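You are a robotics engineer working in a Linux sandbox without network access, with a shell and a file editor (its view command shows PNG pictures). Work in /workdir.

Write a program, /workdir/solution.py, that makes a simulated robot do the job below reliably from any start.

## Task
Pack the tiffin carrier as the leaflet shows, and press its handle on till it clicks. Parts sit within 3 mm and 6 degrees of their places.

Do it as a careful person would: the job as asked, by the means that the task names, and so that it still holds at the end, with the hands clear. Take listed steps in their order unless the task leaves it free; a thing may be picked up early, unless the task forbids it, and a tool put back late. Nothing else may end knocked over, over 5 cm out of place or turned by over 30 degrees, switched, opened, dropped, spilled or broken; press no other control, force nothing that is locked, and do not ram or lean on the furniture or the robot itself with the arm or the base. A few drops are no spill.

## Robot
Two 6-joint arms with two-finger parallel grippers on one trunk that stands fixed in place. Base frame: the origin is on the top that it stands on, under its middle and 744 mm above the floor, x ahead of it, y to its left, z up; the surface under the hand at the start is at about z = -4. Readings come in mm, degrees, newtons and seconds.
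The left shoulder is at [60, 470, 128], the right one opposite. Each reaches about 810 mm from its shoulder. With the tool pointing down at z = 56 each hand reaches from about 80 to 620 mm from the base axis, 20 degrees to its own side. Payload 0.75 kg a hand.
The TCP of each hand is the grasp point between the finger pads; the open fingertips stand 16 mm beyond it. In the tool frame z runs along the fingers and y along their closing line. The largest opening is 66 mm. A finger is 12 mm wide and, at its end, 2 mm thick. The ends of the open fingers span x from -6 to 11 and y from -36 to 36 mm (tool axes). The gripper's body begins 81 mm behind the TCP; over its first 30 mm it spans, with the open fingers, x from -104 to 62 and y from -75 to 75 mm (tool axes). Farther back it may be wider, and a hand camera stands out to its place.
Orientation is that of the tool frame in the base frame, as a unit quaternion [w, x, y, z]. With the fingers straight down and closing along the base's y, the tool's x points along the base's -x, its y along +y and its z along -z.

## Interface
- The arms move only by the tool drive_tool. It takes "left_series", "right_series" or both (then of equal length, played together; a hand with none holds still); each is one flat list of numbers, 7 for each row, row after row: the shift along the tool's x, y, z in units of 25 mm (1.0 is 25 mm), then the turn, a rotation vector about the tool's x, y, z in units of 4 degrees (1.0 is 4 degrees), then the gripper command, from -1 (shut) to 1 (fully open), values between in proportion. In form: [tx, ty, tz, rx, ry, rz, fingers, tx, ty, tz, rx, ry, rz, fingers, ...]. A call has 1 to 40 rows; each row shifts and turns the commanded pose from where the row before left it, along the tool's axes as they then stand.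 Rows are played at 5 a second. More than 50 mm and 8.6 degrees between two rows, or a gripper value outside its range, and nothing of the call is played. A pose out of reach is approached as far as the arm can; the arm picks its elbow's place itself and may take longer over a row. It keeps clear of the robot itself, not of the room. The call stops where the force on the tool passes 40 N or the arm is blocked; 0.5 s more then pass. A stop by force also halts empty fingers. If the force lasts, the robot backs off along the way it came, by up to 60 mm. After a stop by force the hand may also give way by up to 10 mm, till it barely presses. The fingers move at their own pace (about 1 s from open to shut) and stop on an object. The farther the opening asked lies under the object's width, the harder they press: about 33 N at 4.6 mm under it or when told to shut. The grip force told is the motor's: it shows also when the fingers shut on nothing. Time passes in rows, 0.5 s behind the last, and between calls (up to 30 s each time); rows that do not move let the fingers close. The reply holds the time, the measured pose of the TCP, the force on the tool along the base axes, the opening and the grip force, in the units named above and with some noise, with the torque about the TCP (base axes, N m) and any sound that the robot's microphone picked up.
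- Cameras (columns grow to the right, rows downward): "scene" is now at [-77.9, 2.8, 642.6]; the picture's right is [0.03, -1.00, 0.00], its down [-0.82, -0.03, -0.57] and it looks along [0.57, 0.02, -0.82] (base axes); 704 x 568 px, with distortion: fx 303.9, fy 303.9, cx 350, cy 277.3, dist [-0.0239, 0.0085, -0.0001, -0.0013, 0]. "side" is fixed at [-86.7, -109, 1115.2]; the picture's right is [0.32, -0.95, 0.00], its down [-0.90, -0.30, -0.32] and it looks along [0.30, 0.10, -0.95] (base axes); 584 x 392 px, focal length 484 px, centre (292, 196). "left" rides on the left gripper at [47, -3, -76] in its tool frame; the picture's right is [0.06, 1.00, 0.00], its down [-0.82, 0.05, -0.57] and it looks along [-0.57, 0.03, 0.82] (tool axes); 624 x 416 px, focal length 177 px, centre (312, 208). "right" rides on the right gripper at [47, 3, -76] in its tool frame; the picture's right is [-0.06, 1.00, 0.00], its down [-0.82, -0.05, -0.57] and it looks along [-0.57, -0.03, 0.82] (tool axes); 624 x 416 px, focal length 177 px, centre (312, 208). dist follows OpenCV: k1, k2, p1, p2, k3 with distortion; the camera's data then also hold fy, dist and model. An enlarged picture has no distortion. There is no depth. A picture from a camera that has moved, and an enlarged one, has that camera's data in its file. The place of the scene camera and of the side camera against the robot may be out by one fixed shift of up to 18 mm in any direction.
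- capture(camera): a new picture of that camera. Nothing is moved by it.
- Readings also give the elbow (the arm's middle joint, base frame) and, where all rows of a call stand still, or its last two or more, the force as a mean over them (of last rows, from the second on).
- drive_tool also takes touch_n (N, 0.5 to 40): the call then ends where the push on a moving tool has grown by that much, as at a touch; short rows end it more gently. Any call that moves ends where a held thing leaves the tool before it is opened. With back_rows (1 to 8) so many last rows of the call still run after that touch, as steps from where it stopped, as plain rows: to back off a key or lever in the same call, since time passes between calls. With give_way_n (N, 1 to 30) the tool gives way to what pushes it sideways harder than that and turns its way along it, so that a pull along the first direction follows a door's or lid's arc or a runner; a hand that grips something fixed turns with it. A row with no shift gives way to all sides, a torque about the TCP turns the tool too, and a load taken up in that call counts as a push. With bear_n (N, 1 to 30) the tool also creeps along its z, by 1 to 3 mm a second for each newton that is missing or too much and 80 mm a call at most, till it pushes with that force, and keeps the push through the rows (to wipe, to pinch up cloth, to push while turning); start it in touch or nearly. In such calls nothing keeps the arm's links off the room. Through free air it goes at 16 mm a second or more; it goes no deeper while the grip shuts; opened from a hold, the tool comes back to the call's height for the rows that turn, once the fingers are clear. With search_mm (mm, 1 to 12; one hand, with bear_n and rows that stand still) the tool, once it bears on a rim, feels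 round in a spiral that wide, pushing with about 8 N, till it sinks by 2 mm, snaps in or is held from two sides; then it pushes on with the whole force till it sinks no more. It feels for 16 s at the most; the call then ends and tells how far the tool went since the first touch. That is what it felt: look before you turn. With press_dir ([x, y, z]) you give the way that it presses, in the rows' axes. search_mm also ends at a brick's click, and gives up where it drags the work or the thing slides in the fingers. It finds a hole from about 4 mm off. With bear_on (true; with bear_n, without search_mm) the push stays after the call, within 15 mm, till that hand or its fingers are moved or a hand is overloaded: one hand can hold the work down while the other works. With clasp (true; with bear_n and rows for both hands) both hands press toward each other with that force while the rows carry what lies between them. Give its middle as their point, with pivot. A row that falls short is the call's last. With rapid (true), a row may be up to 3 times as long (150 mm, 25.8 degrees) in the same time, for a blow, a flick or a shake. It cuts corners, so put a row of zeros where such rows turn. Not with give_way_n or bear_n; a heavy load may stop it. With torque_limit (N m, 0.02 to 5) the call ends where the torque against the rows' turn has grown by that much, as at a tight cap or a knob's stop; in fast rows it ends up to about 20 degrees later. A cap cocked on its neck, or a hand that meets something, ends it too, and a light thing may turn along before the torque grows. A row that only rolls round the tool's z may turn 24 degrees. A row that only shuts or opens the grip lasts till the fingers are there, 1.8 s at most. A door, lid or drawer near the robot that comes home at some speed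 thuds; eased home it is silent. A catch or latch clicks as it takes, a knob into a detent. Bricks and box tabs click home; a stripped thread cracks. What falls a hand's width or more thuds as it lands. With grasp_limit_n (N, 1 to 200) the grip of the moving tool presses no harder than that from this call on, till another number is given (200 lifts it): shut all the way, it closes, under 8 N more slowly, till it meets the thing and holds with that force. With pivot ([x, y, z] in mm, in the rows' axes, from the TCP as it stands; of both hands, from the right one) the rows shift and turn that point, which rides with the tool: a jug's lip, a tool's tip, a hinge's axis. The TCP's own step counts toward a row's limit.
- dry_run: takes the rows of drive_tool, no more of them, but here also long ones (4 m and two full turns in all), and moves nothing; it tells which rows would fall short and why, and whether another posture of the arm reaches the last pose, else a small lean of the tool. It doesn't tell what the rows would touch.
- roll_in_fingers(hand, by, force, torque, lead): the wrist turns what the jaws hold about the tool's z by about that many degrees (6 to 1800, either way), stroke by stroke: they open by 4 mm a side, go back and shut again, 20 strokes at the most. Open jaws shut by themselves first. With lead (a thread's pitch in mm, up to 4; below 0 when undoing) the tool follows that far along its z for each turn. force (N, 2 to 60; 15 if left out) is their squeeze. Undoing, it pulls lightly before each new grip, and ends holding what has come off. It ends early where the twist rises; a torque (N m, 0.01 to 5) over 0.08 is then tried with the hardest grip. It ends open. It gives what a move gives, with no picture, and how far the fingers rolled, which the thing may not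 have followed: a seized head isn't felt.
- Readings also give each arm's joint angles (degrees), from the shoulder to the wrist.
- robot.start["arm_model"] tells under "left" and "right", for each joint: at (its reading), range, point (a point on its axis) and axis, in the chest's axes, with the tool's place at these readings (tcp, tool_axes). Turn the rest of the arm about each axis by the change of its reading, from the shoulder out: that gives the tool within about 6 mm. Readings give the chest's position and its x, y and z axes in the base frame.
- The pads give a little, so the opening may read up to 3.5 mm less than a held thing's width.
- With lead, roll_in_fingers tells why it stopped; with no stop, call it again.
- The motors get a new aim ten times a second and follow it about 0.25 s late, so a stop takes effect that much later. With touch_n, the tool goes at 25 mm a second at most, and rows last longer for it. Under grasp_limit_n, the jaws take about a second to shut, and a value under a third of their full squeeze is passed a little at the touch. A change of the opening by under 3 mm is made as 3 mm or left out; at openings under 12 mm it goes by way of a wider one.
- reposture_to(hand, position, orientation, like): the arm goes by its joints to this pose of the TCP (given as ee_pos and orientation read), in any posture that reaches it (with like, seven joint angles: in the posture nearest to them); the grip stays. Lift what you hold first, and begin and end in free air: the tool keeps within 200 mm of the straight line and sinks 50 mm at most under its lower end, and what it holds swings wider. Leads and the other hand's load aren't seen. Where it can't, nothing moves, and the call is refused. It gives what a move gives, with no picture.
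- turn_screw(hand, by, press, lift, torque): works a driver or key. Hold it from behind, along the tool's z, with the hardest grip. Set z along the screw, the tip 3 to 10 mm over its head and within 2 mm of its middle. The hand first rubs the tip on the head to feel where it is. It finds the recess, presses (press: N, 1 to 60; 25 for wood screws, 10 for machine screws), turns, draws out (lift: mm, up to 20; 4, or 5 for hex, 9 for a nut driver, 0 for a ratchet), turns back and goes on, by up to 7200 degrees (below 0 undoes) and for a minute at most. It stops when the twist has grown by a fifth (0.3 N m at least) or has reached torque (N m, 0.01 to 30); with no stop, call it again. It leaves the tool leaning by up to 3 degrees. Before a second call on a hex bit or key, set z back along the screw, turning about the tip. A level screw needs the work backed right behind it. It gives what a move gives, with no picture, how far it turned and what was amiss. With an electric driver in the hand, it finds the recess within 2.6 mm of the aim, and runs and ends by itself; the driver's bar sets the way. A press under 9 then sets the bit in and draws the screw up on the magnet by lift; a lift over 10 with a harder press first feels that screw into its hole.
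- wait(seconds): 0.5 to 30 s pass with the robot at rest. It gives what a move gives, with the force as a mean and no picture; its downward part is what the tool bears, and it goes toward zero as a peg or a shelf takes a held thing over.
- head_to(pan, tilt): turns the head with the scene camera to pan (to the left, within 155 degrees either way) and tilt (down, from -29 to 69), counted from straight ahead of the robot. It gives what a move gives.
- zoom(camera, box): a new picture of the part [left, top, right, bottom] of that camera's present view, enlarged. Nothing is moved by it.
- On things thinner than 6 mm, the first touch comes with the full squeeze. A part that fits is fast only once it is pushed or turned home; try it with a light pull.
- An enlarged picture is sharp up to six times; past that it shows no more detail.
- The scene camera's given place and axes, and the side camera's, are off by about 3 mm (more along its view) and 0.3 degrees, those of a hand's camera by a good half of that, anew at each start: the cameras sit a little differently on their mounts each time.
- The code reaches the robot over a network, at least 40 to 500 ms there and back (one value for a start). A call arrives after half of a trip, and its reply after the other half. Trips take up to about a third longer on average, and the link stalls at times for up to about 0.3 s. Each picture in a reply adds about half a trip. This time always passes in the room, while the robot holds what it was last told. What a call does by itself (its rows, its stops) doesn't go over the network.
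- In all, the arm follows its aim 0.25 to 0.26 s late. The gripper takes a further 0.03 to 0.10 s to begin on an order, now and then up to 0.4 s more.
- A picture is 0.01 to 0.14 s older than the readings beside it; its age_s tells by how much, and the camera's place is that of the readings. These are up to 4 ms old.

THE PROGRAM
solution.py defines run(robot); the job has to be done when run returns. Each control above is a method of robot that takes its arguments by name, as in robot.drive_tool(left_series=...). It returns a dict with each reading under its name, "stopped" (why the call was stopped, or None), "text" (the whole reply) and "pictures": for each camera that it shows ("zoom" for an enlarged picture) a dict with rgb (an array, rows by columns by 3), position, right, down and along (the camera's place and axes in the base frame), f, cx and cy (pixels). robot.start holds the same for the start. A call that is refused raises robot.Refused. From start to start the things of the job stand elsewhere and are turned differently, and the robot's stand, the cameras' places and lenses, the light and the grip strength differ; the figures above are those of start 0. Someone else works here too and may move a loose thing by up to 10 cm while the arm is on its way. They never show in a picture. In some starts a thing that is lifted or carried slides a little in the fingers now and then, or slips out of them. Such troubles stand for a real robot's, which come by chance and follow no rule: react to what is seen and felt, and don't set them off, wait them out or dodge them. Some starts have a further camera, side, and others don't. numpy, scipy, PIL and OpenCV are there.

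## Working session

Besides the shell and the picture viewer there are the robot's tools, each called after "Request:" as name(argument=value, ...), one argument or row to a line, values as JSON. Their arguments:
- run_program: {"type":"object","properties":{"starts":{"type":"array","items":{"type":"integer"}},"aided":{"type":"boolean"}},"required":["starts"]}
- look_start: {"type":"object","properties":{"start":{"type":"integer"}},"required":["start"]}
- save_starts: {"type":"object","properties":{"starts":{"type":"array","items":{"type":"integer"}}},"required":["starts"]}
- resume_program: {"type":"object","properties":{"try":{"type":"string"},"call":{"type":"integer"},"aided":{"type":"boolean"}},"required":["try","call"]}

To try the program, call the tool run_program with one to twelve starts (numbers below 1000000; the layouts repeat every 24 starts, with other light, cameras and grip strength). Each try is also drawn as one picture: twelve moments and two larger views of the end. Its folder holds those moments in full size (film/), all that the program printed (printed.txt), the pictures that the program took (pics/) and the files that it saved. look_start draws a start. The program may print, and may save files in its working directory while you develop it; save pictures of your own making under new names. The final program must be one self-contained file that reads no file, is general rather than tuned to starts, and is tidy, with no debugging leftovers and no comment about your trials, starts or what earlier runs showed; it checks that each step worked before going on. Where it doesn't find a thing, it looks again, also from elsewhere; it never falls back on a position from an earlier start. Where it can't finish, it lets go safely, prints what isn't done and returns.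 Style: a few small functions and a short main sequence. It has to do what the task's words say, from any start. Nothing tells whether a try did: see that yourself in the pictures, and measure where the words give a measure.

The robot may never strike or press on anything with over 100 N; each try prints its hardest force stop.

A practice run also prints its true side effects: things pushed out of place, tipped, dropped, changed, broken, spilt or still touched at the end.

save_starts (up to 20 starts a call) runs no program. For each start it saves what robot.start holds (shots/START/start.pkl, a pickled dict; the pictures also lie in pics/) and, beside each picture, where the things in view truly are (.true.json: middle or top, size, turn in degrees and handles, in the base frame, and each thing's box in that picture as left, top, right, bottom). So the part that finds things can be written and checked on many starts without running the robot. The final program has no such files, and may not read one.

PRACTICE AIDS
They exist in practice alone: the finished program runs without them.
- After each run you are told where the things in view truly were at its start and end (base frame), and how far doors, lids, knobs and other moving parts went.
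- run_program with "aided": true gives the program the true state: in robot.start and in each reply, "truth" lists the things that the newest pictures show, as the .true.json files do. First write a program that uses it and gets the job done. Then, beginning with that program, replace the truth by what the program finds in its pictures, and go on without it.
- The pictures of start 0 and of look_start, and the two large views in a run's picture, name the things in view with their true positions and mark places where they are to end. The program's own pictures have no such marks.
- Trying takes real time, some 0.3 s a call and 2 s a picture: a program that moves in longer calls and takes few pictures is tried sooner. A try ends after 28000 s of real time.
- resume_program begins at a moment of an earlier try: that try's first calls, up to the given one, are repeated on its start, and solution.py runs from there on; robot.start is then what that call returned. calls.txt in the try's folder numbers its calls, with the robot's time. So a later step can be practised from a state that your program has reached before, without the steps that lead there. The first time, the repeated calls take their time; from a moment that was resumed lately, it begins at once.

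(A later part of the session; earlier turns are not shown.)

```bash
cd /workdir && sed -n 1,470p solution.py
```

```text
"""Packs the tiffin carrier in the leaflet's order and presses its handle home.

Things are found by fitting their shapes to the pictures. One hand carries a part while the camera of the other
watches it go down between the frame's uprights. A step that goes wrong is undone and begun anew.
"""
from contextlib import suppress
from copy import copy
from functools import lru_cache
from itertools import product

import cv2
import numpy as np
from scipy import ndimage
from scipy.optimize import least_squares
from scipy.spatial import ConvexHull
from scipy.spatial.transform import Rotation

X, Y, Z = np.eye(3)
SIDES = (-1, 1)


class Trouble(Exception):
    """A step did not work out."""


# ---------------------------------------------------------------- poses (4 x 4; mm and degrees)

def shift(x=0.0, y=0.0, z=0.0):
    pose = np.eye(4)
    pose[:3, 3] = x, y, z
    return pose


def turn(vector):
    pose = np.eye(4)
    pose[:3, :3] = cv2.Rodrigues(np.radians(np.asarray(vector, float)))[0]
    return pose


def nudge(twist):
    return shift(*twist[:3]) @ turn(twist[3:])


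def leaning(point, heading, lean):
    """A tool pose whose fingers point down and, by lean, toward heading."""
    return shift(*point) @ turn(heading * Z) @ turn((180 - lean) * Y)


def inv(pose):
    return np.linalg.inv(pose)


def norm(vectors):
    return np.linalg.norm(vectors, axis=-1)


def unit(vectors):
    return vectors / (norm(vectors)[..., None] + 1e-12)


def apply(pose, points):
    return np.asarray(points, float) @ pose[:3, :3].T + pose[:3, 3]


def rotvec(pose):
    return Rotation.from_matrix(pose[:3, :3]).as_rotvec(degrees=True)


def bearing(vector):
    return np.degrees(np.arctan2(vector[1], vector[0]))


def tilt(pose):
    return np.degrees(np.arccos(np.clip(pose[2, 2], -1, 1)))


def wrap(angle, period=360):
    return (angle + period / 2) % period - period / 2


def about(point, vector):
    """A turn about a point."""
    return shift(*point) @ turn(vector) @ shift(*-point)


def levelling(pose):
    """The turn about a pose's origin that sets it upright."""
    return about(pose[:3, 3], tilt(pose) * unit(np.cross(pose[:3, 2], Z)))


def line(a, b):
    """Poses on the straight way from just after a up to b."""
    step = inv(a) @ b
    twist = np.r_[step[:3, 3], rotvec(step)]
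    count = int(max(norm(twist[:3]) / 12, norm(twist[3:]) / 4)) + 1
    return [a @ nudge(twist * (i + 1) / count) for i in range(count)]


# ---------------------------------------------------------------- shapes: their edges and what they hide

def circle(radius, z, count):
    """Points round the z axis, and the tangents there."""
    angle = (np.arange(count) + 0.5) * 2 * np.pi / count
    out = np.stack([np.cos(angle), np.sin(angle), 0 * angle], 1)
    return radius * out + z * Z, np.cross(Z, out)


def segment(a, b, count):
    part = (np.arange(count)[:, None] + 0.7) / (count + 0.4)
    return a + part * (b - a), np.tile(unit(b - a), (count, 1))


def edge(points, tangents, aside=0.0, shade=0.0):
    """Rows of point, tangent, mm to one side in the picture, and the side that is lighter (0: either)."""
    return np.c_[points, tangents, np.full(len(points), aside), np.full(len(points), shade)]


class Hull:
    """A convex solid with these corners, and edge points pitch apart. It hides all within halo of it."""

    mute = False

    def __init__(self, corners, pitch=3.0, halo=-0.1):
        hull, found = ConvexHull(np.array(corners, float)), []
        self.planes, self.pose, self.halo = np.unique(hull.equations.round(6), axis=0), np.eye(4), halo
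        for i, neighbours in enumerate(hull.neighbors):
            for j in neighbours[neighbours > i]:
                if hull.equations[i, :3] @ hull.equations[j, :3] < 0.85:
                    a, b = hull.points[np.intersect1d(hull.simplices[i], hull.simplices[j])]
                    found.append(edge(*segment(a, b, round(norm(b - a) / pitch))))
        self.creases = np.vstack(found)
        self.points = np.vstack([hull.points, self.creases[::3, :3]])

    def edges(self, eye):
        return self.creases

    def span(self, points, rays):
        """From where to where each ray runs inside the shape."""
        rate = self.planes[:, :3] @ rays.T
        meets = -(self.planes[:, :3] @ points.T + self.planes[:, 3:] - self.halo) / rate
        return np.where(rate < 0, meets, -np.inf).max(0), np.where(rate > 0, meets, np.inf).min(0)

    def distance(self, points):
        return (self.planes[:, :3] @ points.T + self.planes[:, 3:]).max(0)


def block(x, y, z, *more):
    return Hull(list(product(x, y, z)), *more)


class Drum:
    """A cylinder about z, open at its top; rims tells which of its two ends show as edges."""

    mute = False

    def __init__(self, radius, z, pose=np.eye(4), rims=(0, 1), count=60):
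        self.radius, self.z, self.pose, self.count = radius, z, pose, count
        self.rims = [edge(*circle(radius, z[k], count)) for k in rims]
        self.points = np.vstack([circle(radius, height, count // 2)[0] for height in np.arange(z[1], z[0], -20)])

    def edges(self, eye):
        spread = np.degrees(np.arccos(min(1, self.radius / norm(eye[:2]))))
        feet = [apply(turn((bearing(eye) + side * spread) * Z), self.radius * X) for side in SIDES]
        count = int(np.ptp(self.z) / 2.5) if np.ptp(self.z) > 12 else 0
        flanks = [edge(*segment(foot + self.z[0] * Z, foot + self.z[1] * Z, count)) for foot in feet]
        return np.vstack(self.rims + flanks)

    def face(self, eye):
        """Some points on the side that is turned to the eye."""
        return np.array([apply(turn((bearing(eye) + angle) * Z), [self.radius, 0, np.interp(part, (0, 1), self.z)])
                         for angle in (-30, 0, 30) for part in (0.3, 0.7)])

    def span(self, points, rays):
        flat = np.sum(rays[:, :2] ** 2, 1)
        middle = -np.sum(points[:, :2] * rays[:, :2], 1) / flat
        half = np.sqrt(np.maximum(0, middle**2 - (norm(points[:, :2]) ** 2 - (self.radius - 0.1) ** 2) / flat))
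        ends = np.sort([(z - points[:, 2]) / rays[:, 2] for z in (self.z[0] + 0.1, self.z[1] - 0.1)], 0)
        enter, leave = np.maximum(middle - half, ends[0]), np.minimum(middle + half, ends[1])
        return enter, np.where((enter < 0) & (leave == ends[1]) & (rays[:, 2] > 0), 0, leave)

    def distance(self, points):
        x, y, z = points.T
        return np.maximum(np.hypot(x, y) - self.radius, np.maximum(self.z[0] - z, z - self.z[1]))


class Bead(Drum):
    """The dark rim of a pot: a ring of this half width and half height, with its top at z = 0."""

    def __init__(self, radius, width, height):
        super().__init__(radius - width, (-46, -height), count=20)
        self.middle, self.half = circle(radius, -height, 90), (width, height)

    def edges(self, eye):
        points, tangents = self.middle
        up = abs(unit(np.cross(tangents, eye - points))[:, 2])
        aside = np.linalg.norm(np.c_[np.sqrt(1 - up**2), up] * self.half, 1.5, axis=1)
        return np.vstack([edge(points, tangents, side * aside, side) for side in SIDES])


class Flange(Drum):
    """A thin, pale disc: of its top rim only the far side shows, and of its lower rim the near side."""

    def edges(self, eye):
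        low, high = edge(*circle(self.radius, self.z[0], self.count), shade=1), self.rims[1]
        return np.where(low[:, :2] @ eye[:2, None] > self.radius**2, low, high)


def moved(shape, pose, mute=False):
    """A copy of a shape at another pose; a mute one hides things but shows no edges."""
    shape = copy(shape)
    shape.pose, shape.mute = pose @ shape.pose, mute
    return shape


def cloud(bodies):
    """Points all over the bodies; a body is a pair of shapes and pose."""
    return np.vstack([apply(pose @ shape.pose, shape.points) for shapes, pose in bodies for shape in shapes])


def hidden(points, eye, bodies):
    """Which of the points the bodies hide from the eye."""
    covered = np.zeros(len(points), bool)
    for shapes, pose in bodies:
        for shape in shapes:
            back = inv(pose @ shape.pose)
            local = apply(back, points)
            enter, leave = shape.span(local, apply(back, eye) - local + 1e-9)
            covered |= (np.maximum(enter, 0) < leave) & (leave < 1)
    return covered


def edges_seen(shapes, pose, eye, others=()):
    """The edges of a body that show from the eye, in the body's axes."""
    rows = []
    for shape in shapes:
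        if not shape.mute:
            found = shape.edges(apply(inv(pose @ shape.pose), eye))
            rows.append(np.c_[apply(shape.pose, found[:, :3]), found[:, 3:6] @ shape.pose[:3, :3].T, found[:, 6:]])
    rows = np.vstack(rows)
    return rows[~hidden(apply(pose, rows[:, :3]), eye, [(shapes, pose), *others])]


# ---------------------------------------------------------------- pictures, and fitting shapes to them

def camera_pose(picture):
    pose = shift(*picture["position"])
    pose[:3, :3] = Rotation.from_matrix(np.column_stack([picture[k] for k in ("right", "down", "along")])).as_matrix()
    return pose


class View:
    """A picture with its camera; mend carries the camera's reported place to its true one."""

    def __init__(self, picture, mend=np.eye(4)):
        self.pose, self.f = mend @ camera_pose(picture), picture["f"]
        self.eye, self.centre = self.pose[:3, 3], np.array([picture["cx"], picture["cy"]]) - 0.5
        self.rgb = cv2.GaussianBlur(np.asarray(picture["rgb"], np.float32), (0, 0), 0.7)
        self.size = np.array(self.rgb.shape[1::-1])

    def resized(self, factor):
        small = copy(self)
        small.rgb = cv2.resize(self.rgb, None, fx=factor, fy=factor, interpolation=cv2.INTER_AREA)
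        small.f, small.centre = self.f * factor, (self.centre + 0.5) * factor - 0.5
        small.size = np.array(small.rgb.shape[1::-1])
        return small

    def scale(self, points):
        """Pixels to a millimetre at these points."""
        return self.f / np.maximum(1, (points - self.eye) @ self.pose[:3, 2])

    def pixels(self, points):
        return self.centre + (points - self.eye) @ self.pose[:3, :2] * self.scale(points)[..., None]

    def shows(self, points, margin=3):
        pixels = self.pixels(points)
        return np.all((pixels > margin) & (pixels < self.size - 1 - margin), -1)

    def sample(self, pixels, image):
        return cv2.remap(image, np.float32(pixels), None, cv2.INTER_LINEAR, borderMode=cv2.BORDER_REPLICATE)


class Outline:
    """The edges of a body that one view should show, and the picture's edges within reach (mm) of each."""

    def __init__(self, view, shapes, pose, others, reach):
        rows = edges_seen(shapes, pose, view.eye, others)
        rows = rows[view.shows(apply(pose, rows[:, :3]))]
        points = apply(pose, rows[:, :3])
        self.view, self.local, self.scale, self.origin = view, rows[:, :3], view.scale(points), view.pixels(points)
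        along = (view.pixels(points + 0.1 * rows[:, 3:6] @ pose[:3, :3].T) - self.origin) / 0.1
        self.normal, self.aside = unit(along)[:, ::-1] * [1, -1], rows[:, 6] * self.scale
        self.length = np.minimum(1, norm(along) / self.scale)
        if len(rows):
            self.scan(unit(along), rows[:, 7], int(reach * np.median(self.scale)) + 4)

    def scan(self, along, shade, reach):
        steps = np.arange(-reach - 2, reach + 3)
        across = self.origin[:, None] + (self.aside[:, None] + steps)[..., None] * self.normal[:, None]
        strips = np.array([self.view.sample(across + k * along[:, None], self.view.rgb) for k in (-3, -1.5, 0, 1.5, 3)])
        profile = strips.mean(0)
        slope = (profile[:, 2:] - profile[:, :-2]) / 2
        size = norm(slope) * (shade[:, None] * slope.sum(2) >= 0)
        before, here, after = size[:, :-2], size[:, 1:-1], size[:, 2:]
        clean = np.maximum(0, here - norm(strips[4] - strips[0])[:, 2:-2] / 4)
        faint = 2 + 0.015 * norm(profile[:, 2:-2])
        self.weight = (here > before) * (here >= after) * clean**2 / (clean**2 + faint**2)
        self.offset = steps[2:-2] + np.clip((after - before) / (4 * here - 2 * before - 2 * after + 1e-6), -1, 1)

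    def moved(self, pose):
        return np.sum((self.view.pixels(apply(pose, self.local)) - self.origin) * self.normal, 1)

    def pull(self, pose, blur):
        """For each edge point, the pixels to the picture's edge nearby, and how surely there is one."""
        gap = self.offset - self.moved(pose)[:, None]
        weight = self.weight * np.exp(-0.5 * (gap / np.maximum(0.9, blur * self.scale)[:, None]) ** 2)
        total = weight.sum(1)
        return (weight * gap).sum(1) / (total + 1e-9), np.minimum(1, total)


def outlines(views, shapes, pose, others, reach):
    return [o for o in (Outline(view, shapes, pose, others, reach) for view in views) if len(o.local)]


class Fit:
    """A body's pose, fitted to the views from a guess that is good to about slack (three mm, three degrees).

    Edges are looked for within about reach (mm); support is the share of them that the pictures show.
    """

    def __init__(self, shapes, guess, views, slack, others=(), reach=4.0):
        twist, stiffness = np.zeros(6), np.diag(1 / np.square(slack, dtype=float))
        for blur in np.geomspace(reach / 2, 0.25, max(2, round(2 * np.log(2 * reach)))):
            self.outlines = outlines(views, shapes, guess @ nudge(twist), others, 3 * blur)
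            probes = [guess @ nudge(twist + step) for step in 0.01 * np.eye(6)]
            slopes = [np.stack([o.moved(probe) for probe in probes], 1) / 0.01 for o in self.outlines]
            for _ in range(4):
                matrix, vector = stiffness.copy(), -stiffness @ twist
                for outline, slope in zip(self.outlines, slopes):
                    gap, outline.sure = outline.pull(guess @ nudge(twist), blur)
                    weighted = slope.T * outline.sure * outline.length / (3 + (2 * blur * outline.scale) ** 2)
                    matrix, vector = matrix + weighted @ slope, vector + weighted @ gap
                twist += np.linalg.solve(matrix, vector)
        self.pose = guess @ nudge(twist)
        expected = sum(outline.length.sum() for outline in self.outlines)
        self.support = sum(outline.sure @ outline.length for outline in self.outlines) / (expected + 10)


# ---------------------------------------------------------------- the carrier's parts

LUG = [(9.45, -8.4), (12.7, -8.4), (12.7, -20.9), (12, -20.9), (9.45, -15.2)]
POT = [Bead(53.55, 1.86, 1.35), Drum(54.97, (-48.8, -2.7), rims=[0], count=90), Drum(48.5, (-56.4, -48.8), rims=[0])]
LUGS = [Hull([(i * x, j * y, z) for x in (54.6, 68) for y, z in LUG], 2.2) for i in SIDES for j in SIDES]
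WELL = [Drum(radius, (-45.5, -35.5), rims=[1], count=50) for radius in (22.4, 25.6)]
CUP = [Drum(21.87, (27.1, 33.1)), Drum(20.95, (1.1, 27.1), rims=[0])]
LID = [Flange(54.85, (7, 10.4), count=110), Drum(48.2, (0, 7), rims=[0]), Drum(12.3, (18.5, 35.5), count=40)]

FOOT = [Drum(65.83, (0, 5.1), count=100), Drum(54.8, (5.1, 11.85), count=100),
        Drum(51.85, (5.1, 11.85), rims=[1], count=100)]
STRIP = block((-1.4, 1.4), (-7.95, 7.95), (5.1, 243), 4)
TIP = Hull([(i * x, j * y, z) for i in SIDES for j in SIDES
            for x, y, z in ((1.4, 6.1, 243), (1.4, 6.1, 259.6), (0, 4.8, 261.1))], 1.5)
UPRIGHTS = [moved(shape, shift(59.45 * i)) for i in SIDES for shape in (STRIP, TIP)]

GRIP = shift(z=48) @ turn(90 * Y)
HANDLE = [block((-70, 70), (-13.05, 13.05), (0, 7.9)),
          Drum(8.87, (-27.9, 27.9), GRIP, rims=[]), Drum(7, (-29.9, 29.9), GRIP, count=12),
          *[block((57.3 * i, 61.6 * i), (-6.7, 6.7), (7.4, 7.9), 1.5) for i in SIDES],
          *[Drum(2.9, (8, 36), shift(44.95 * i), rims=[], count=40) for i in SIDES]]

PANELS = [block((-1, 0), (y, y + 100), (z, z + 134.5), 6) for y in (-200, -100, 0, 100) for z in (9, 143.5)]
TIPS, BOARD, HOVER = 261, 10, 26  # heights of the uprights, of the parts' boards and of a part waiting over its base
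POT_PAINTS = dict(yellow=(50, 18, 0.3), green=(110, 30, 0.2), blue=(212, 35, 0.1), pink=(4, 18, 0.25))


class Thing:
    """Something on the table.

    It is first sought by its plain shapes, in each of its attitudes, and by its paint (the drum that has it, hue,
    spread of hue, least saturation, most brightness); the details then tell how it is turned. A picture from afar may
    tilt it by about tilts, one from a hand by about wobble (degrees).
    """

    def __init__(self, name, plain, details=(), attitudes=([np.eye(4)],), paint=None, tilts=5, wobble=3):
        self.name, self.plain, self.details = name, list(plain), list(details)
        self.attitudes, self.paint, self.tilts, self.wobble = attitudes, paint, tilts, wobble
        self.contents, self.pose = [], None

    @property
    def shapes(self):
        return self.plain + self.details + self.contents

    @property
    def body(self):
        return self.shapes, self.pose


class Part(Thing):
    """A thing to be packed.

    It looks the same at each of its turns. The fingers come open by opening, and it is width thick between them.
    It goes into base, to the height seat, and is lined up within play at each of the heights stops on its way down.
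    Its home is where it was last picked up from the table.
    """

    def __init__(self, *looks, turns, grasps, opening, width, base, seat, stops, play=1.5, squeeze=200,
                 lean_cost=0.002, **more):
        super().__init__(*looks, **more)
        self.turns, self.lean_cost = [turn(angle * Z) for angle in turns], lean_cost
        self.grasps, self.opening, self.width, self.squeeze = grasps, opening, width, squeeze
        self.base, self.seat, self.stops, self.play = base, seat, stops, play
        self.home, self.tried = None, []

    def doubt(self, grasp):
        """What speaks against a grasp: each degree that it leans more than others, and each time it has been tried."""
        failures = sum(np.allclose(grasp[2], other[2]) for other in self.tried)
        return self.lean_cost * (max(map(tilt, self.grasps)) - tilt(grasp)) + 0.06 * failures

    def over_base(self):
        return self.home is not None and norm((self.pose - self.base.pose)[:2, 3]) < 40

    def height(self):
        """How far it is above its seat."""
        return (inv(self.base.pose) @ self.pose)[2, 3] - self.seat

    def misfit(self, place):
        """The more of how far (mm) it is off the axis of a place and how far (degrees) it is turned from it."""
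        pose, keyed = inv(place) @ self.pose, len(self.turns) == 2
        return max(norm(pose[:2, 3]), min(norm(rotvec(pose @ spin)) for spin in self.turns) if keyed else tilt(pose))

    def seated(self):
        return self.misfit(self.base.pose) < 2.8 and abs(self.height()) < 2.5

    def aim(self, arm, grasp, height=None):
        """The tool's pose that holds it at a height over its base, or else hovering just short of it.

        Well above the tips, its turn is free; there it is turned to spare an arm that is near the end of its reach.
        It may also slant a little there, which is left out of the plans and so kept for when it shifts in the fingers.
        """
        if height is None:
            return arm.drawn_in(self.aim(arm, grasp, self.stops[0] + HOVER), 15)
        place = self.base.pose @ shift(z=height)
        tool = place @ grasp
        leeway = max(0, height - TIPS - 30) / 3 * np.clip((55 - arm.joints(tool)[2]) / 20, 0, 1)
        askew = wrap(bearing(tool[:3, 3] - arm.shoulder) - bearing(tool[:3, 2]))
        tool = place @ turn(np.clip(askew, -leeway, leeway) * Z) @ grasp
        slant = np.interp(height - TIPS, (15, 30), (0, 4)) if arm.load is self else 0
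        return arm.spared(tool, apply(self.base.pose, TIPS * Z), slant)

    def way_up(self, arm, tool):
        """The poses by which the tool lifts it: out of its base, or else to the level, unless it lay on its side."""
        if not self.over_base():
            return [shift(z=85) @ (levelling(self.pose) if tilt(self.pose) < 30 else np.eye(4)) @ tool]
        now = self.seat + self.height()
        grasp = inv(self.base.pose @ shift(z=now)) @ tool
        return [self.aim(arm, grasp, height) for height in self.stops[1::-1] if height > now] + [self.aim(arm, grasp)]

    def landed(self):
        """Where it comes to rest straight below."""
        return shift(z=-self.height() if self.over_base() else (self.home - self.pose)[2, 3]) @ self.pose


def either_way(grasps):
    return [grasp @ turn(roll * Z) for grasp in grasps for roll in (0, 180)]


def pot(colour, frame, tier):
    """A pot is pinched by its wall, at a slant that takes the hand down between the uprights."""
    seat = 62 + 50 * tier
    pinches = [turn(side * angle * Z) @ leaning((53.5, 3.5 * side, (lean - 48) / 5), -90 * side, lean)
               for side, angle, lean in product(SIDES, (36, 42, 48, 52), (36, 42, 48, 54))]
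```

```bash
cd /workdir && sed -n 470,900p solution.py
```

```text
               for side, angle, lean in product(SIDES, (36, 42, 48, 52), (36, 42, 48, 54))]
    grasps = [pinch @ shift(-2.5) for pinch in either_way(pinches)]
    stops = [TIPS + 64, TIPS + 30, *np.linspace(TIPS - 10, seat + 14, max(2, 4 - tier))]
    return Part(colour + " pot", POT, LUGS, [[shift(z=BOARD + 55)]], (POT[1], *POT_PAINTS[colour]),
                turns=(0, 180), grasps=grasps, opening=40, width=4, base=frame, seat=seat, stops=stops, lean_cost=0.008)


def sauce_cup(base):
    """The cup is taken gently by its cap and stood in the well of a pot."""
    grasps = [leaning((0, 0, 28), 0, lean) @ shift(-1, 0, -10) for lean in (0, 10, 20, 30)]
    return Part("sauce cup", CUP, [], [[shift(z=BOARD - 2)]], (Drum(21, (0, 24)), 4, 25, 0.6, 140),
                turns=range(0, 360, 15), grasps=grasps, opening=64, width=42, base=base, seat=-44, stops=[15, -24],
                play=1, squeeze=12, tilts=0.3, wobble=0.5)


def top_lid(frame):
    """The lid is taken by its knob."""
    grasps = [leaning((0, 0, 33), 0, lean) @ shift(-1, 0, -6) for lean in (20, 30, 40, 50)]
    return Part("lid", LID, [], [[shift(z=BOARD - 2)]], (Drum(5, (24, 35)), 135, 70, 0.1, 120),
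                turns=range(0, 360, 10), grasps=grasps, opening=50, width=25, base=frame, seat=205,
                stops=[TIPS + 15, 222], play=1.2)


def carrying_handle(frame):
    """The handle, which may stand or lie on its side, is taken by its grip."""
    stands = [shift(z=BOARD - 2) @ turn(angle * Z) for angle in range(0, 180, 6)]
    lies = [shift(z=16) @ turn(angle * Z) @ turn(92 * X) for angle in range(0, 360, 6)]
    grasps = [shift(z=48) @ turn(roll * X) @ leaning((0, 0, 0), 0, lean) @ shift(-1, 0, -2 if abs(roll) < 80 else -10.5)
              for roll in (-95, -85, *range(-45, 46, 15), 85, 95) for lean in (0, 15, 30, 45)]
    return Part("handle", HANDLE, [], [stands, lies], (HANDLE[1], 15, 30, 0.3, 100),
                turns=(0, 180), grasps=either_way(grasps), opening=38, width=17, base=frame, seat=245.5,
                stops=[TIPS + 6], play=0.8)


def packing_list(frame):
    """The parts in the leaflet's order."""
    yellow, green, blue, pink = [pot(colour, frame, tier) for tier, colour in enumerate(POT_PAINTS)]
    pink.details += WELL
    return [yellow, green, blue, sauce_cup(pink), pink, top_lid(frame), carrying_handle(frame)]


# ---------------------------------------------------------------- finding things in pictures

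@lru_cache(2)
def edge_maps(view):
    """For each of twelve directions, how much more clearly than its surroundings each pixel has an edge that way."""
    dy, dx = np.gradient(np.log(view.rgb + 20), axis=(0, 1))
    field = ndimage.gaussian_filter(((dx + 1j * dy) ** 2).sum(2), 0.8)
    strength, angle, maps = abs(field) / (abs(field) + 0.004), np.angle(field), []
    for k in range(12):
        clear = cv2.dilate(strength * np.exp(-5 - 5 * np.cos(angle - k * np.pi / 6)), np.ones((3, 3)))
        maps.append(np.pad((cv2.GaussianBlur(clear, (0, 0), 1) - cv2.blur(clear, (31, 31)))[1:-1, 1:-1], 1))
    return np.float32(maps)


def paint_map(view, hue, spread, saturation, brightness=999):
    h, s, v = cv2.split(cv2.cvtColor(view.rgb, cv2.COLOR_RGB2HSV))
    match = np.exp(-0.5 * (wrap(h - hue) / spread) ** 2) * np.minimum(1, s / saturation) ** 2
    return cv2.dilate(match / (1 + (v / brightness) ** 6), np.ones((3, 3)))


def painted_points(thing, pose, eye):
    place = pose @ thing.paint[0].pose
    return apply(place, thing.paint[0].face(apply(inv(place), eye)))


def painted(thing, pose, view):
    """How well, from 0 to 1, the picture has the thing's colour where the thing would be."""
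    pixels = view.pixels(painted_points(thing, pose, view.eye))
    return view.sample(pixels[None], paint_map(view, *thing.paint[1:])).mean()


def sweep(view, thing, poses, span, others=()):
    """Where the picture looks like the thing: pairs of score and pose, from the poses shifted sideways by up to span.

    Given the other bodies, it goes by all that they leave in view of the thing; else by its plain shapes and paint.
    """
    paint = paint_map(view, *thing.paint[1:]) if thing.paint and not others else None
    steps = np.array(list(product(range(-span, span, 4), range(-span, span, 4), [0])))
    local_steps, found = np.float32(steps @ view.pose[:3, :3]).T[:, None], []

    def cells(points):
        local = np.float32(apply(inv(view.pose), points)).T[..., None] + local_steps
        pixels = local[:2] / np.maximum(local[2], 1) * view.f
        return [np.clip(pixels[i] + view.centre[i] + 0.5, 0, view.size[i] - 1).astype(int) for i in (1, 0)]

    for pose in poses:
        rows = edges_seen(thing.shapes if others else thing.plain + thing.contents, pose, view.eye, others)
        rows = rows[:: len(rows) // 70 + 1]
        points = apply(pose, rows[:, :3])
        along = view.pixels(points + rows[:, 3:6] @ pose[:3, :3].T) - view.pixels(points)
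        directions = np.rint(bearing(along.T) / 15).astype(int)[:, None] % 12
        score = edge_maps(view)[(directions, *cells(points))].sum(0) / (len(rows) + 1)
        if paint is not None:
            score *= paint[tuple(cells(painted_points(thing, pose, view.eye)))].mean(0)
        peaks = ndimage.maximum_filter(score.reshape(span // 2, -1), 9).ravel()
        found += [(score[i], shift(*steps[i]) @ pose) for i in np.flatnonzero((score == peaks) & (score > 0.13))]
    return found


def best_places(found, count, apart=0):
    best = []
    for _, pose in sorted(found, key=lambda item: -item[0]):
        if len(best) < count and all(norm((pose - other)[:3, 3]) >= apart for other in best):
            best.append(pose)
    return best


def best_fit(fits):
    return max(fits, key=lambda fit: fit.support)


def recognise(thing, guesses, views, others, turned):
    """The best fit from rough guesses, which may be turned wrongly about the thing's axis by up to so many degrees."""
    slack, plain = (15, 15, 15, thing.tilts, thing.tilts, 5), thing.plain + thing.contents
    fit = best_fit(Fit(plain, guess, views, slack, others, 7) for guess in guesses)
    if not thing.details:
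        return fit

    def promise(pose):
        details = outlines(views, thing.details, pose, [(plain, pose), *others], 2)
        return sum((outline.pull(pose, 0.7)[1] - 0.35) @ outline.length for outline in details)

    guesses = sorted((fit.pose @ turn(angle * Z) for angle in range(-turned, turned + 1, 2)), key=promise)
    return best_fit(Fit(thing.shapes, guess, views, slack, others, 2.5) for guess in guesses[-3:])


def acquire(thing, view, others, wobble):
    """Rough guesses at the pose of a thing that is within some centimetres of where it is thought to be."""
    small = view.resized(min(1, 0.6 / view.scale(thing.pose[:3, 3])))
    leans = np.linspace(-5, 5, 5) if wobble > 1 else [0]
    poses = [shift(z=z) @ thing.pose @ turn((x, y, 0)) for x, y, z in product(leans, leans, range(-24, 25, 12))]
    return [thing.pose] + best_places(sweep(small, thing, poses, 48, others), 8)


def locate(thing, view, others, wobble, widely=True):
    """The best fit to a view from a hand, whose own place is known only roughly."""
    guesses = acquire(thing, view, others, wobble) if widely else [thing.pose]
    return best_fit(Fit(thing.shapes, guess, [view], [15] * 3 + [wobble] * 3, others, 7) for guess in guesses)


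class Camera:
    """The scene camera, or the camera on an arm's hand."""

    def __init__(self, robot, name, arm=None):
        self.robot, self.name, self.arm = robot, name, arm
        self.note(robot.start)

    def note(self, reply):
        self.whole = View(reply["pictures"][self.name], inv(self.arm.reading) if self.arm else np.eye(4))

    def zoom(self, box):
        reply = self.robot.zoom(camera=self.name, box=np.ravel(box).astype(int).tolist())
        return View(reply["pictures"]["zoom"], self.arm.pose @ inv(self.arm.reading) if self.arm else np.eye(4))

    def look(self, points, margin=20):
        """An enlarged picture of these points, with a margin (mm) round them."""
        points, size = apply(inv(self.arm.pose), points) if self.arm else points, self.whole.size
        pixels, margin = self.whole.pixels(points), margin * np.median(self.whole.scale(points))
        corners = np.clip([pixels.min(0) - margin, pixels.max(0) + margin], 0, size)
        half = size / 2 * max(1 / 6, *(corners[1] - corners[0]) / size)
        middle = np.clip(corners.mean(0), half, size - half)
        return self.zoom([middle - half, middle + half])

    def overview(self):
        return [self.zoom(self.whole.size * box) for box in ([(0, 0.21), (0.58, 0.79)], [(0.42, 0.21), (1, 0.79)])]


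# ---------------------------------------------------------------- an arm

UPPER_ARM, ELBOW_SET, FOREARM, WRIST, EASY_REACH = 305.9, 11.22, 300.0, 199.7, 590
LOWEST, HIGHEST = np.array([-120, -100, 23, -178, -8, -178]), np.array([120, 72, 172, 178, 122, 178])
FOREARM_SHAPES = [Drum(32, (-FOREARM, 25), count=16)]


@lru_cache
def hand_shapes(opening):
    sections = [(15, (-4, 9), (0, 3)), (-52, (-26, 30), (4, 25)), (-78, (-18, 22), (4, 25))]
    corners = np.array([(x, opening / 2 + y, z) for z, xs, ys in sections for x in xs for y in ys])
    fingers = [Hull(corners * [1, side, 1], 8, 2) for side in SIDES]
    boxes = [((-18, 30), 75, (-103, -78)), ((-40, 20), 20, (-140, -88)),
             ((-112, -40), 22, (-143, -99)), ((30, 62), 10, (-97, -74))]
    return fingers + [block(x, (-y, y), z, 8, 6) for x, y, z in boxes] + [Drum(40, (-225, -135), count=16)]


class Arm:
    """One arm. Its poses are those of the room as the scene camera sees it.

    What its readings lack of that is learnt from pictures: offsets of its joints, and a shift and a skew for the rest.
    The motors' aim runs ahead of the joints by lead against their friction, and by strain where the tool presses.
    The part in the fingers is its load, and hold is that part's pose in the tool's axes.
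    """

    def __init__(self, robot, side):
        self.robot, self.side, self.sign = robot, side, 1 if side == "left" else -1
        self.shoulder = np.add(robot.start["chest position"], (60, 470 * self.sign, 0))
        self.offsets, self.shift, self.skew, self.sightings = np.zeros(6), np.eye(4), np.eye(4), []
        self.lead, self.strain, self.fingers, self.load, self.hold, self.sounds = 0, 0, 66, None, None, ""
        self.read(robot.start)

    def read(self, reply):
        w, x, y, z = reply[self.side + "_orientation"]
        attitude = turn(Rotation.from_quat([x, y, z, w]).as_rotvec(degrees=True))
        self.reading = shift(*reply[self.side + "_ee_pos"]) @ attitude
        self.opening, self.bears = reply[self.side + "_grip_width"], reply[self.side + "_ft_force"][2] > 13
        rounded = np.delete(reply[self.side + "_joint angles"], 2) * [-self.sign, 1, 1, -self.sign, 1, -self.sign]
        self.angles = self.joints(self.shift @ self.reading @ self.skew, rounded) + self.offsets
        return reply

    @property
    def pose(self):
        return self.tool(self.angles)

    def mend(self, pose):
        """Takes note that the hand is truly at this pose."""
        def misses(x):
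            found = [x / [12, 12, 12, 0.7, 0.7, 1, 2, 2, 2]]
            for angles, seen in self.sightings:
                tool = shift(*x[:3]) @ self.links(angles + x[3:])[1]
                found += [(seen - tool)[:3, 3] / 3, rotvec(inv(tool) @ seen) / 0.7]
            return np.concatenate(found)

        self.sightings.append((self.angles - self.offsets, pose))
        self.offsets = least_squares(misses, np.zeros(9), loss="soft_l1", f_scale=2).x[3:]
        self.angles = self.sightings[-1][0] + self.offsets
        tool = self.links(self.angles)[1]
        self.shift = shift(*(pose - tool)[:3, 3])
        self.skew = inv(self.shift @ tool) @ pose

    def links(self, q):
        """The end of the forearm and the tool, as they would read at these joint angles."""
        elbow = shift(*self.shoulder) @ turn(q[0] * Z) @ turn((q[1] + ELBOW_SET) * Y) @ shift(z=UPPER_ARM)
        forearm = elbow @ turn((q[2] - ELBOW_SET) * Y) @ shift(z=FOREARM)
        return forearm, forearm @ turn(q[3] * Z) @ turn(q[4] * Y) @ turn(q[5] * Z) @ shift(z=WRIST)

    def tool(self, q):
        return self.shift @ self.links(q)[1] @ self.skew

    def joints(self, pose, near=None):
        """The joint angles for a pose: those nearest to near, else those with the wrist bent forward."""
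        pose = inv(self.shift) @ pose @ inv(self.skew)
        wrist = pose[:3, 3] - WRIST * pose[:3, 2] - self.shoulder
        reach = norm(wrist)
        bend = np.arccos(np.clip((reach**2 - UPPER_ARM**2 - FOREARM**2) / (2 * UPPER_ARM * FOREARM), -1, 1))
        lean = np.arccos(wrist[2] / reach) - np.arctan2(FOREARM * np.sin(bend), UPPER_ARM + FOREARM * np.cos(bend))
        lean, bend = np.degrees([lean, bend])
        rest = turn(-(lean + bend) * Y) @ turn(-bearing(wrist) * Z) @ pose
        q = np.array([bearing(wrist), lean - ELBOW_SET, bend + ELBOW_SET,
                      bearing(rest[:2, 2]), tilt(rest), bearing(rest[2, :2] * [-1, 1])])
        if near is None:
            return q
        return near + min(wrap(q - near), wrap(q * [1, 1, 1, 1, -1, 1] + [0, 0, 0, 180, 0, 180] - near), key=norm)

    def trace(self, poses, start):
        """The joint angles along a row of poses."""
        path = [start]
        for pose in poses:
            path.append(self.joints(pose, path[-1]))

    def bodies(self, q=None, opening=None):
        forearm, tool = self.links(self.angles if q is None else q)
        hand = hand_shapes(round(opening or self.opening))
        return [(hand, self.shift @ tool @ self.skew), (FOREARM_SHAPES, self.shift @ forearm)]

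    def drawn_in(self, pose, by):
        """A pose shifted on the level toward the shoulder."""
        return shift(*by * unit((self.shoulder - pose[:3, 3])[:2])) @ pose

    def spared(self, pose, pivot, leeway):
        """A pose turned about a pivot, by up to leeway degrees, so that the arm is not stretched out."""
        wrist = apply(pose @ inv(self.skew), -WRIST * Z)
        inward = apply(self.shift, self.shoulder) - wrist
        lever = np.cross(wrist - pivot, unit(inward))
        needed = np.degrees((norm(inward) - EASY_REACH) / norm(lever))
        return about(pivot, np.clip(needed, 0, leeway) * unit(lever)) @ pose

    def friction(self, q):
        """By how many degrees each joint's command has to lead before the joint moves."""
        reach = norm((self.links(q)[1][:3, 3] - self.shoulder)[:2])
        return np.array([0.1, 0.3 + reach / 640, 0.42, 0.15, 0.22, 0.1])

    def drive(self, commands, **options):
        """Moves the motors' aim as from each of these sets of joint angles to the next."""
        tools = [self.links(q - self.offsets)[1] for q in commands]
        steps = [inv(a) @ b for a, b in zip(tools, tools[1:])]
        rows = [np.r_[step[:3, 3] / 25, rotvec(step) / 4, self.fingers / 33 - 1] for step in steps]
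        for first in range(0, len(rows), 40):
            series = {self.side + "_series": np.ravel(rows[first:first + 40]).tolist()}
            reply = self.read(self.robot.drive_tool(**series, **options))
            self.sounds += reply["text"].partition("heard:")[2]
            if reply["stopped"]:
                self.lead = self.strain = 0
                raise Trouble(f"the {self.side} arm was stopped: {reply['stopped']}")

    def follow(self, path, speed):
        """Moves along a path of joint angles at up to speed (mm a row), easing in and out."""
        tools = [self.tool(q) for q in path]
        pace = [max(norm((b - a)[:3, 3]) / speed, norm(rotvec(inv(a) @ b)) / 6.5) for a, b in zip(tools, tools[1:])]
        clock = np.r_[0, np.cumsum(np.maximum(pace, abs(np.diff(path, axis=0)).max(1) / 9) + 1e-6)]
        part = np.linspace(0, 1, int(1.5 * clock[-1]) + 3)
        aims = np.array([np.interp(clock[-1] * part**2 * (3 - 2 * part), clock, joint) for joint in path.T]).T
        commands = [aims[0] + self.lead + self.strain]
        for before, aim in zip(aims, aims[1:]):
            friction = self.friction(aim)
            self.lead = np.clip(self.lead + friction * np.clip(8 * (aim - before), -1, 1), -friction, friction)
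            commands.append(aim + self.lead + self.strain)
        self.drive(commands)

    def move(self, pose, speed=15, within=2.0, tries=3):
        """Moves straight to a pose and makes up for what the soft joints fall short; the height counts less."""
        for attempt in range(tries):
            miss = (self.pose - pose)[:3, 3]
            level = abs(miss[2]) < 1 + within or self.bears and miss[2] > 0
            if attempt and level and max(norm(miss[:2]), norm(rotvec(inv(pose) @ self.pose))) < within:
                break
            if attempt and norm(miss) > 20:
                self.strain = self.strain + self.joints(pose, self.angles) - self.angles
                raise Trouble(f"the {self.side} arm is held back")
            self.follow(self.trace(line(self.pose, shift(z=miss[2] * level) @ pose), self.angles), speed)

    def push(self, pose):
        """Makes for a pose beyond what the tool meets; what is left of the way adds to the strain."""
        path = self.trace(line(self.pose, pose), self.angles)
        self.follow(path, 5)
        self.strain = self.strain + path[-1] - self.angles

    def ease(self):
        """Stops pressing."""
        strain, self.strain = self.strain, 0
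        if np.any(strain):
            self.drive(np.linspace(self.angles + strain, self.angles, 7) + self.lead)

    def grip(self, opening, **options):
        self.fingers = opening
        self.drive([self.angles] * 4, **options)

    def holds(self):
        return max(1.5, self.load.width - 7) < self.opening < self.load.width + 6


# ---------------------------------------------------------------- choosing grasps and ways

BACK = shift(z=-70)
PRESSES = either_way([leaning((0, 0, 56), 0, lean) @ shift(-7, 0, -14) for lean in (25, 35, 45)])


def distance(path):
    """The length of a path in degrees; the big joints count more."""
    return abs(np.diff(path, axis=0) * [3, 3, 2, 1, 1, 1]).max(1).sum()


class Planner:
    """Weighs an arm's ways by how near they come to the table, to other bodies and to the ends of its joints."""

    def __init__(self, arm, bodies, floor):
        self.arm, self.points, self.floor = arm, cloud(bodies), floor

    def gaps(self, shapes, pose):
        """How far a body is from the others, and from the table."""
        local = apply(inv(pose), self.points)
        local = local[np.sum(local**2, 1) < 300**2]
        gaps = [shape.distance(apply(inv(shape.pose), local)).min(initial=99) for shape in shapes]
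        return min(gaps), cloud([(shapes, pose)])[:, 2].min() - self.floor + 8

    def margins(self, q, opening, load, hold):
        bodies = self.arm.bodies(q, opening) + ([(load.shapes, self.arm.tool(q) @ hold)] if load else [])
        return np.concatenate([q - LOWEST, HIGHEST - q, *[self.gaps(*body) for body in bodies]])

    def risk(self, path, opening, load=None, hold=None, leaving=False):
        """Near 0 for a path with room to spare, 1 or more for one that touches something or is out of reach.

        With leaving, a tight place at the start does not count for as long as the path leads away from it.
        """
        worst, before = 2.0 * np.any(abs(np.diff(path, axis=0)) > 40), -np.inf
        for q in path:
            if worst < 1:
                margins = self.margins(q, opening, load, hold)
                leaving, before = leaving & (margins > before), margins
                worst = max(worst, norm(np.exp(-margins / 10) * ~leaving))
        return min(worst, 2.0)

    def swing(self, a, b, hold):
        """The way from a to b with all joints turning evenly; what is held level at both ends is kept level."""
        path = np.linspace(a, b, int(distance([a, b]) / 8) + 2)
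        if hold is None or max(tilt(self.arm.tool(q) @ hold) for q in (a, b)) > 8:
            return path
        tools = [self.arm.tool(q) for q in path[1:]]
        return self.arm.trace([levelling(tool @ hold) @ tool for tool in tools[:-1]] + tools[-1:], a)

    def route(self, start, pose, opening=None, load=None, hold=None):
        """The risk and the path of the best way to a pose: direct, or by a point in the free air."""
        arm, goal = self.arm, self.arm.joints(pose)
        paths = [self.swing(start, goal, hold)]
        middle, high = arm.tool(paths[0][len(paths[0]) // 2]), self.floor + TIPS + 110
        places = [(*arm.tool(q)[:2, 3], z) for q in (start, goal) for z in (high - 150, high)]
        places += product((230, 330), (180 * arm.sign, 330 * arm.sign), (high - 120, high))
        vias = [shift(*place - middle[:3, 3]) @ middle for place in places] + [arm.drawn_in(pose, 110)]
        for via in map(arm.joints, vias):
            paths.append(np.vstack([self.swing(start, via, hold), self.swing(via, goal, hold)]))
        best = 9.0, 2.0, None
        for path in sorted(paths, key=distance):
            detour = distance(path) / 4000
            if detour < best[0] and abs(path[-1] - goal).max() < 1:
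                risk = self.risk(path, opening, load, hold, leaving=True)
                best = min(best, (risk + detour, risk, path), key=lambda item: item[0])
        return best[1:]

    def straight(self, poses, opening):
        """The risk of going straight from each of the poses to the next."""
        start = self.arm.joints(poses[0])
        if self.risk([start], opening) > 1:
            return 2.0
        path = self.arm.trace([pose for a, b in zip(poses, poses[1:]) for pose in line(a, b)], start)
        return self.risk(path, opening)


def choose_grasp(planner, part):
    """The safest way to take and seat a part: its risk, the tool in the part's axes, the part's turn in its base."""
    options = []
    for grasp in part.grasps:
        ends, doubt = [], part.doubt(grasp)
        for spin in part.turns:
            way = [part.aim(planner.arm, spin @ grasp, z) for z in (*part.stops[:2], part.seat)]
            ends.append((planner.straight([*way, way[-1] @ BACK], part.width + 10), spin))
        ends = sorted((end for end in ends if end[0] < 1), key=lambda end: end[0])[:2]
        for spin in part.turns if ends else []:
            tool = part.pose @ spin @ grasp
            risk = planner.straight([tool @ BACK, tool, *part.way_up(planner.arm, tool)], part.opening)
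            options += [(risk + end + doubt, spin @ grasp, last @ inv(spin)) for end, last in ends if risk < 1]
    best = 9.0, None, None
```

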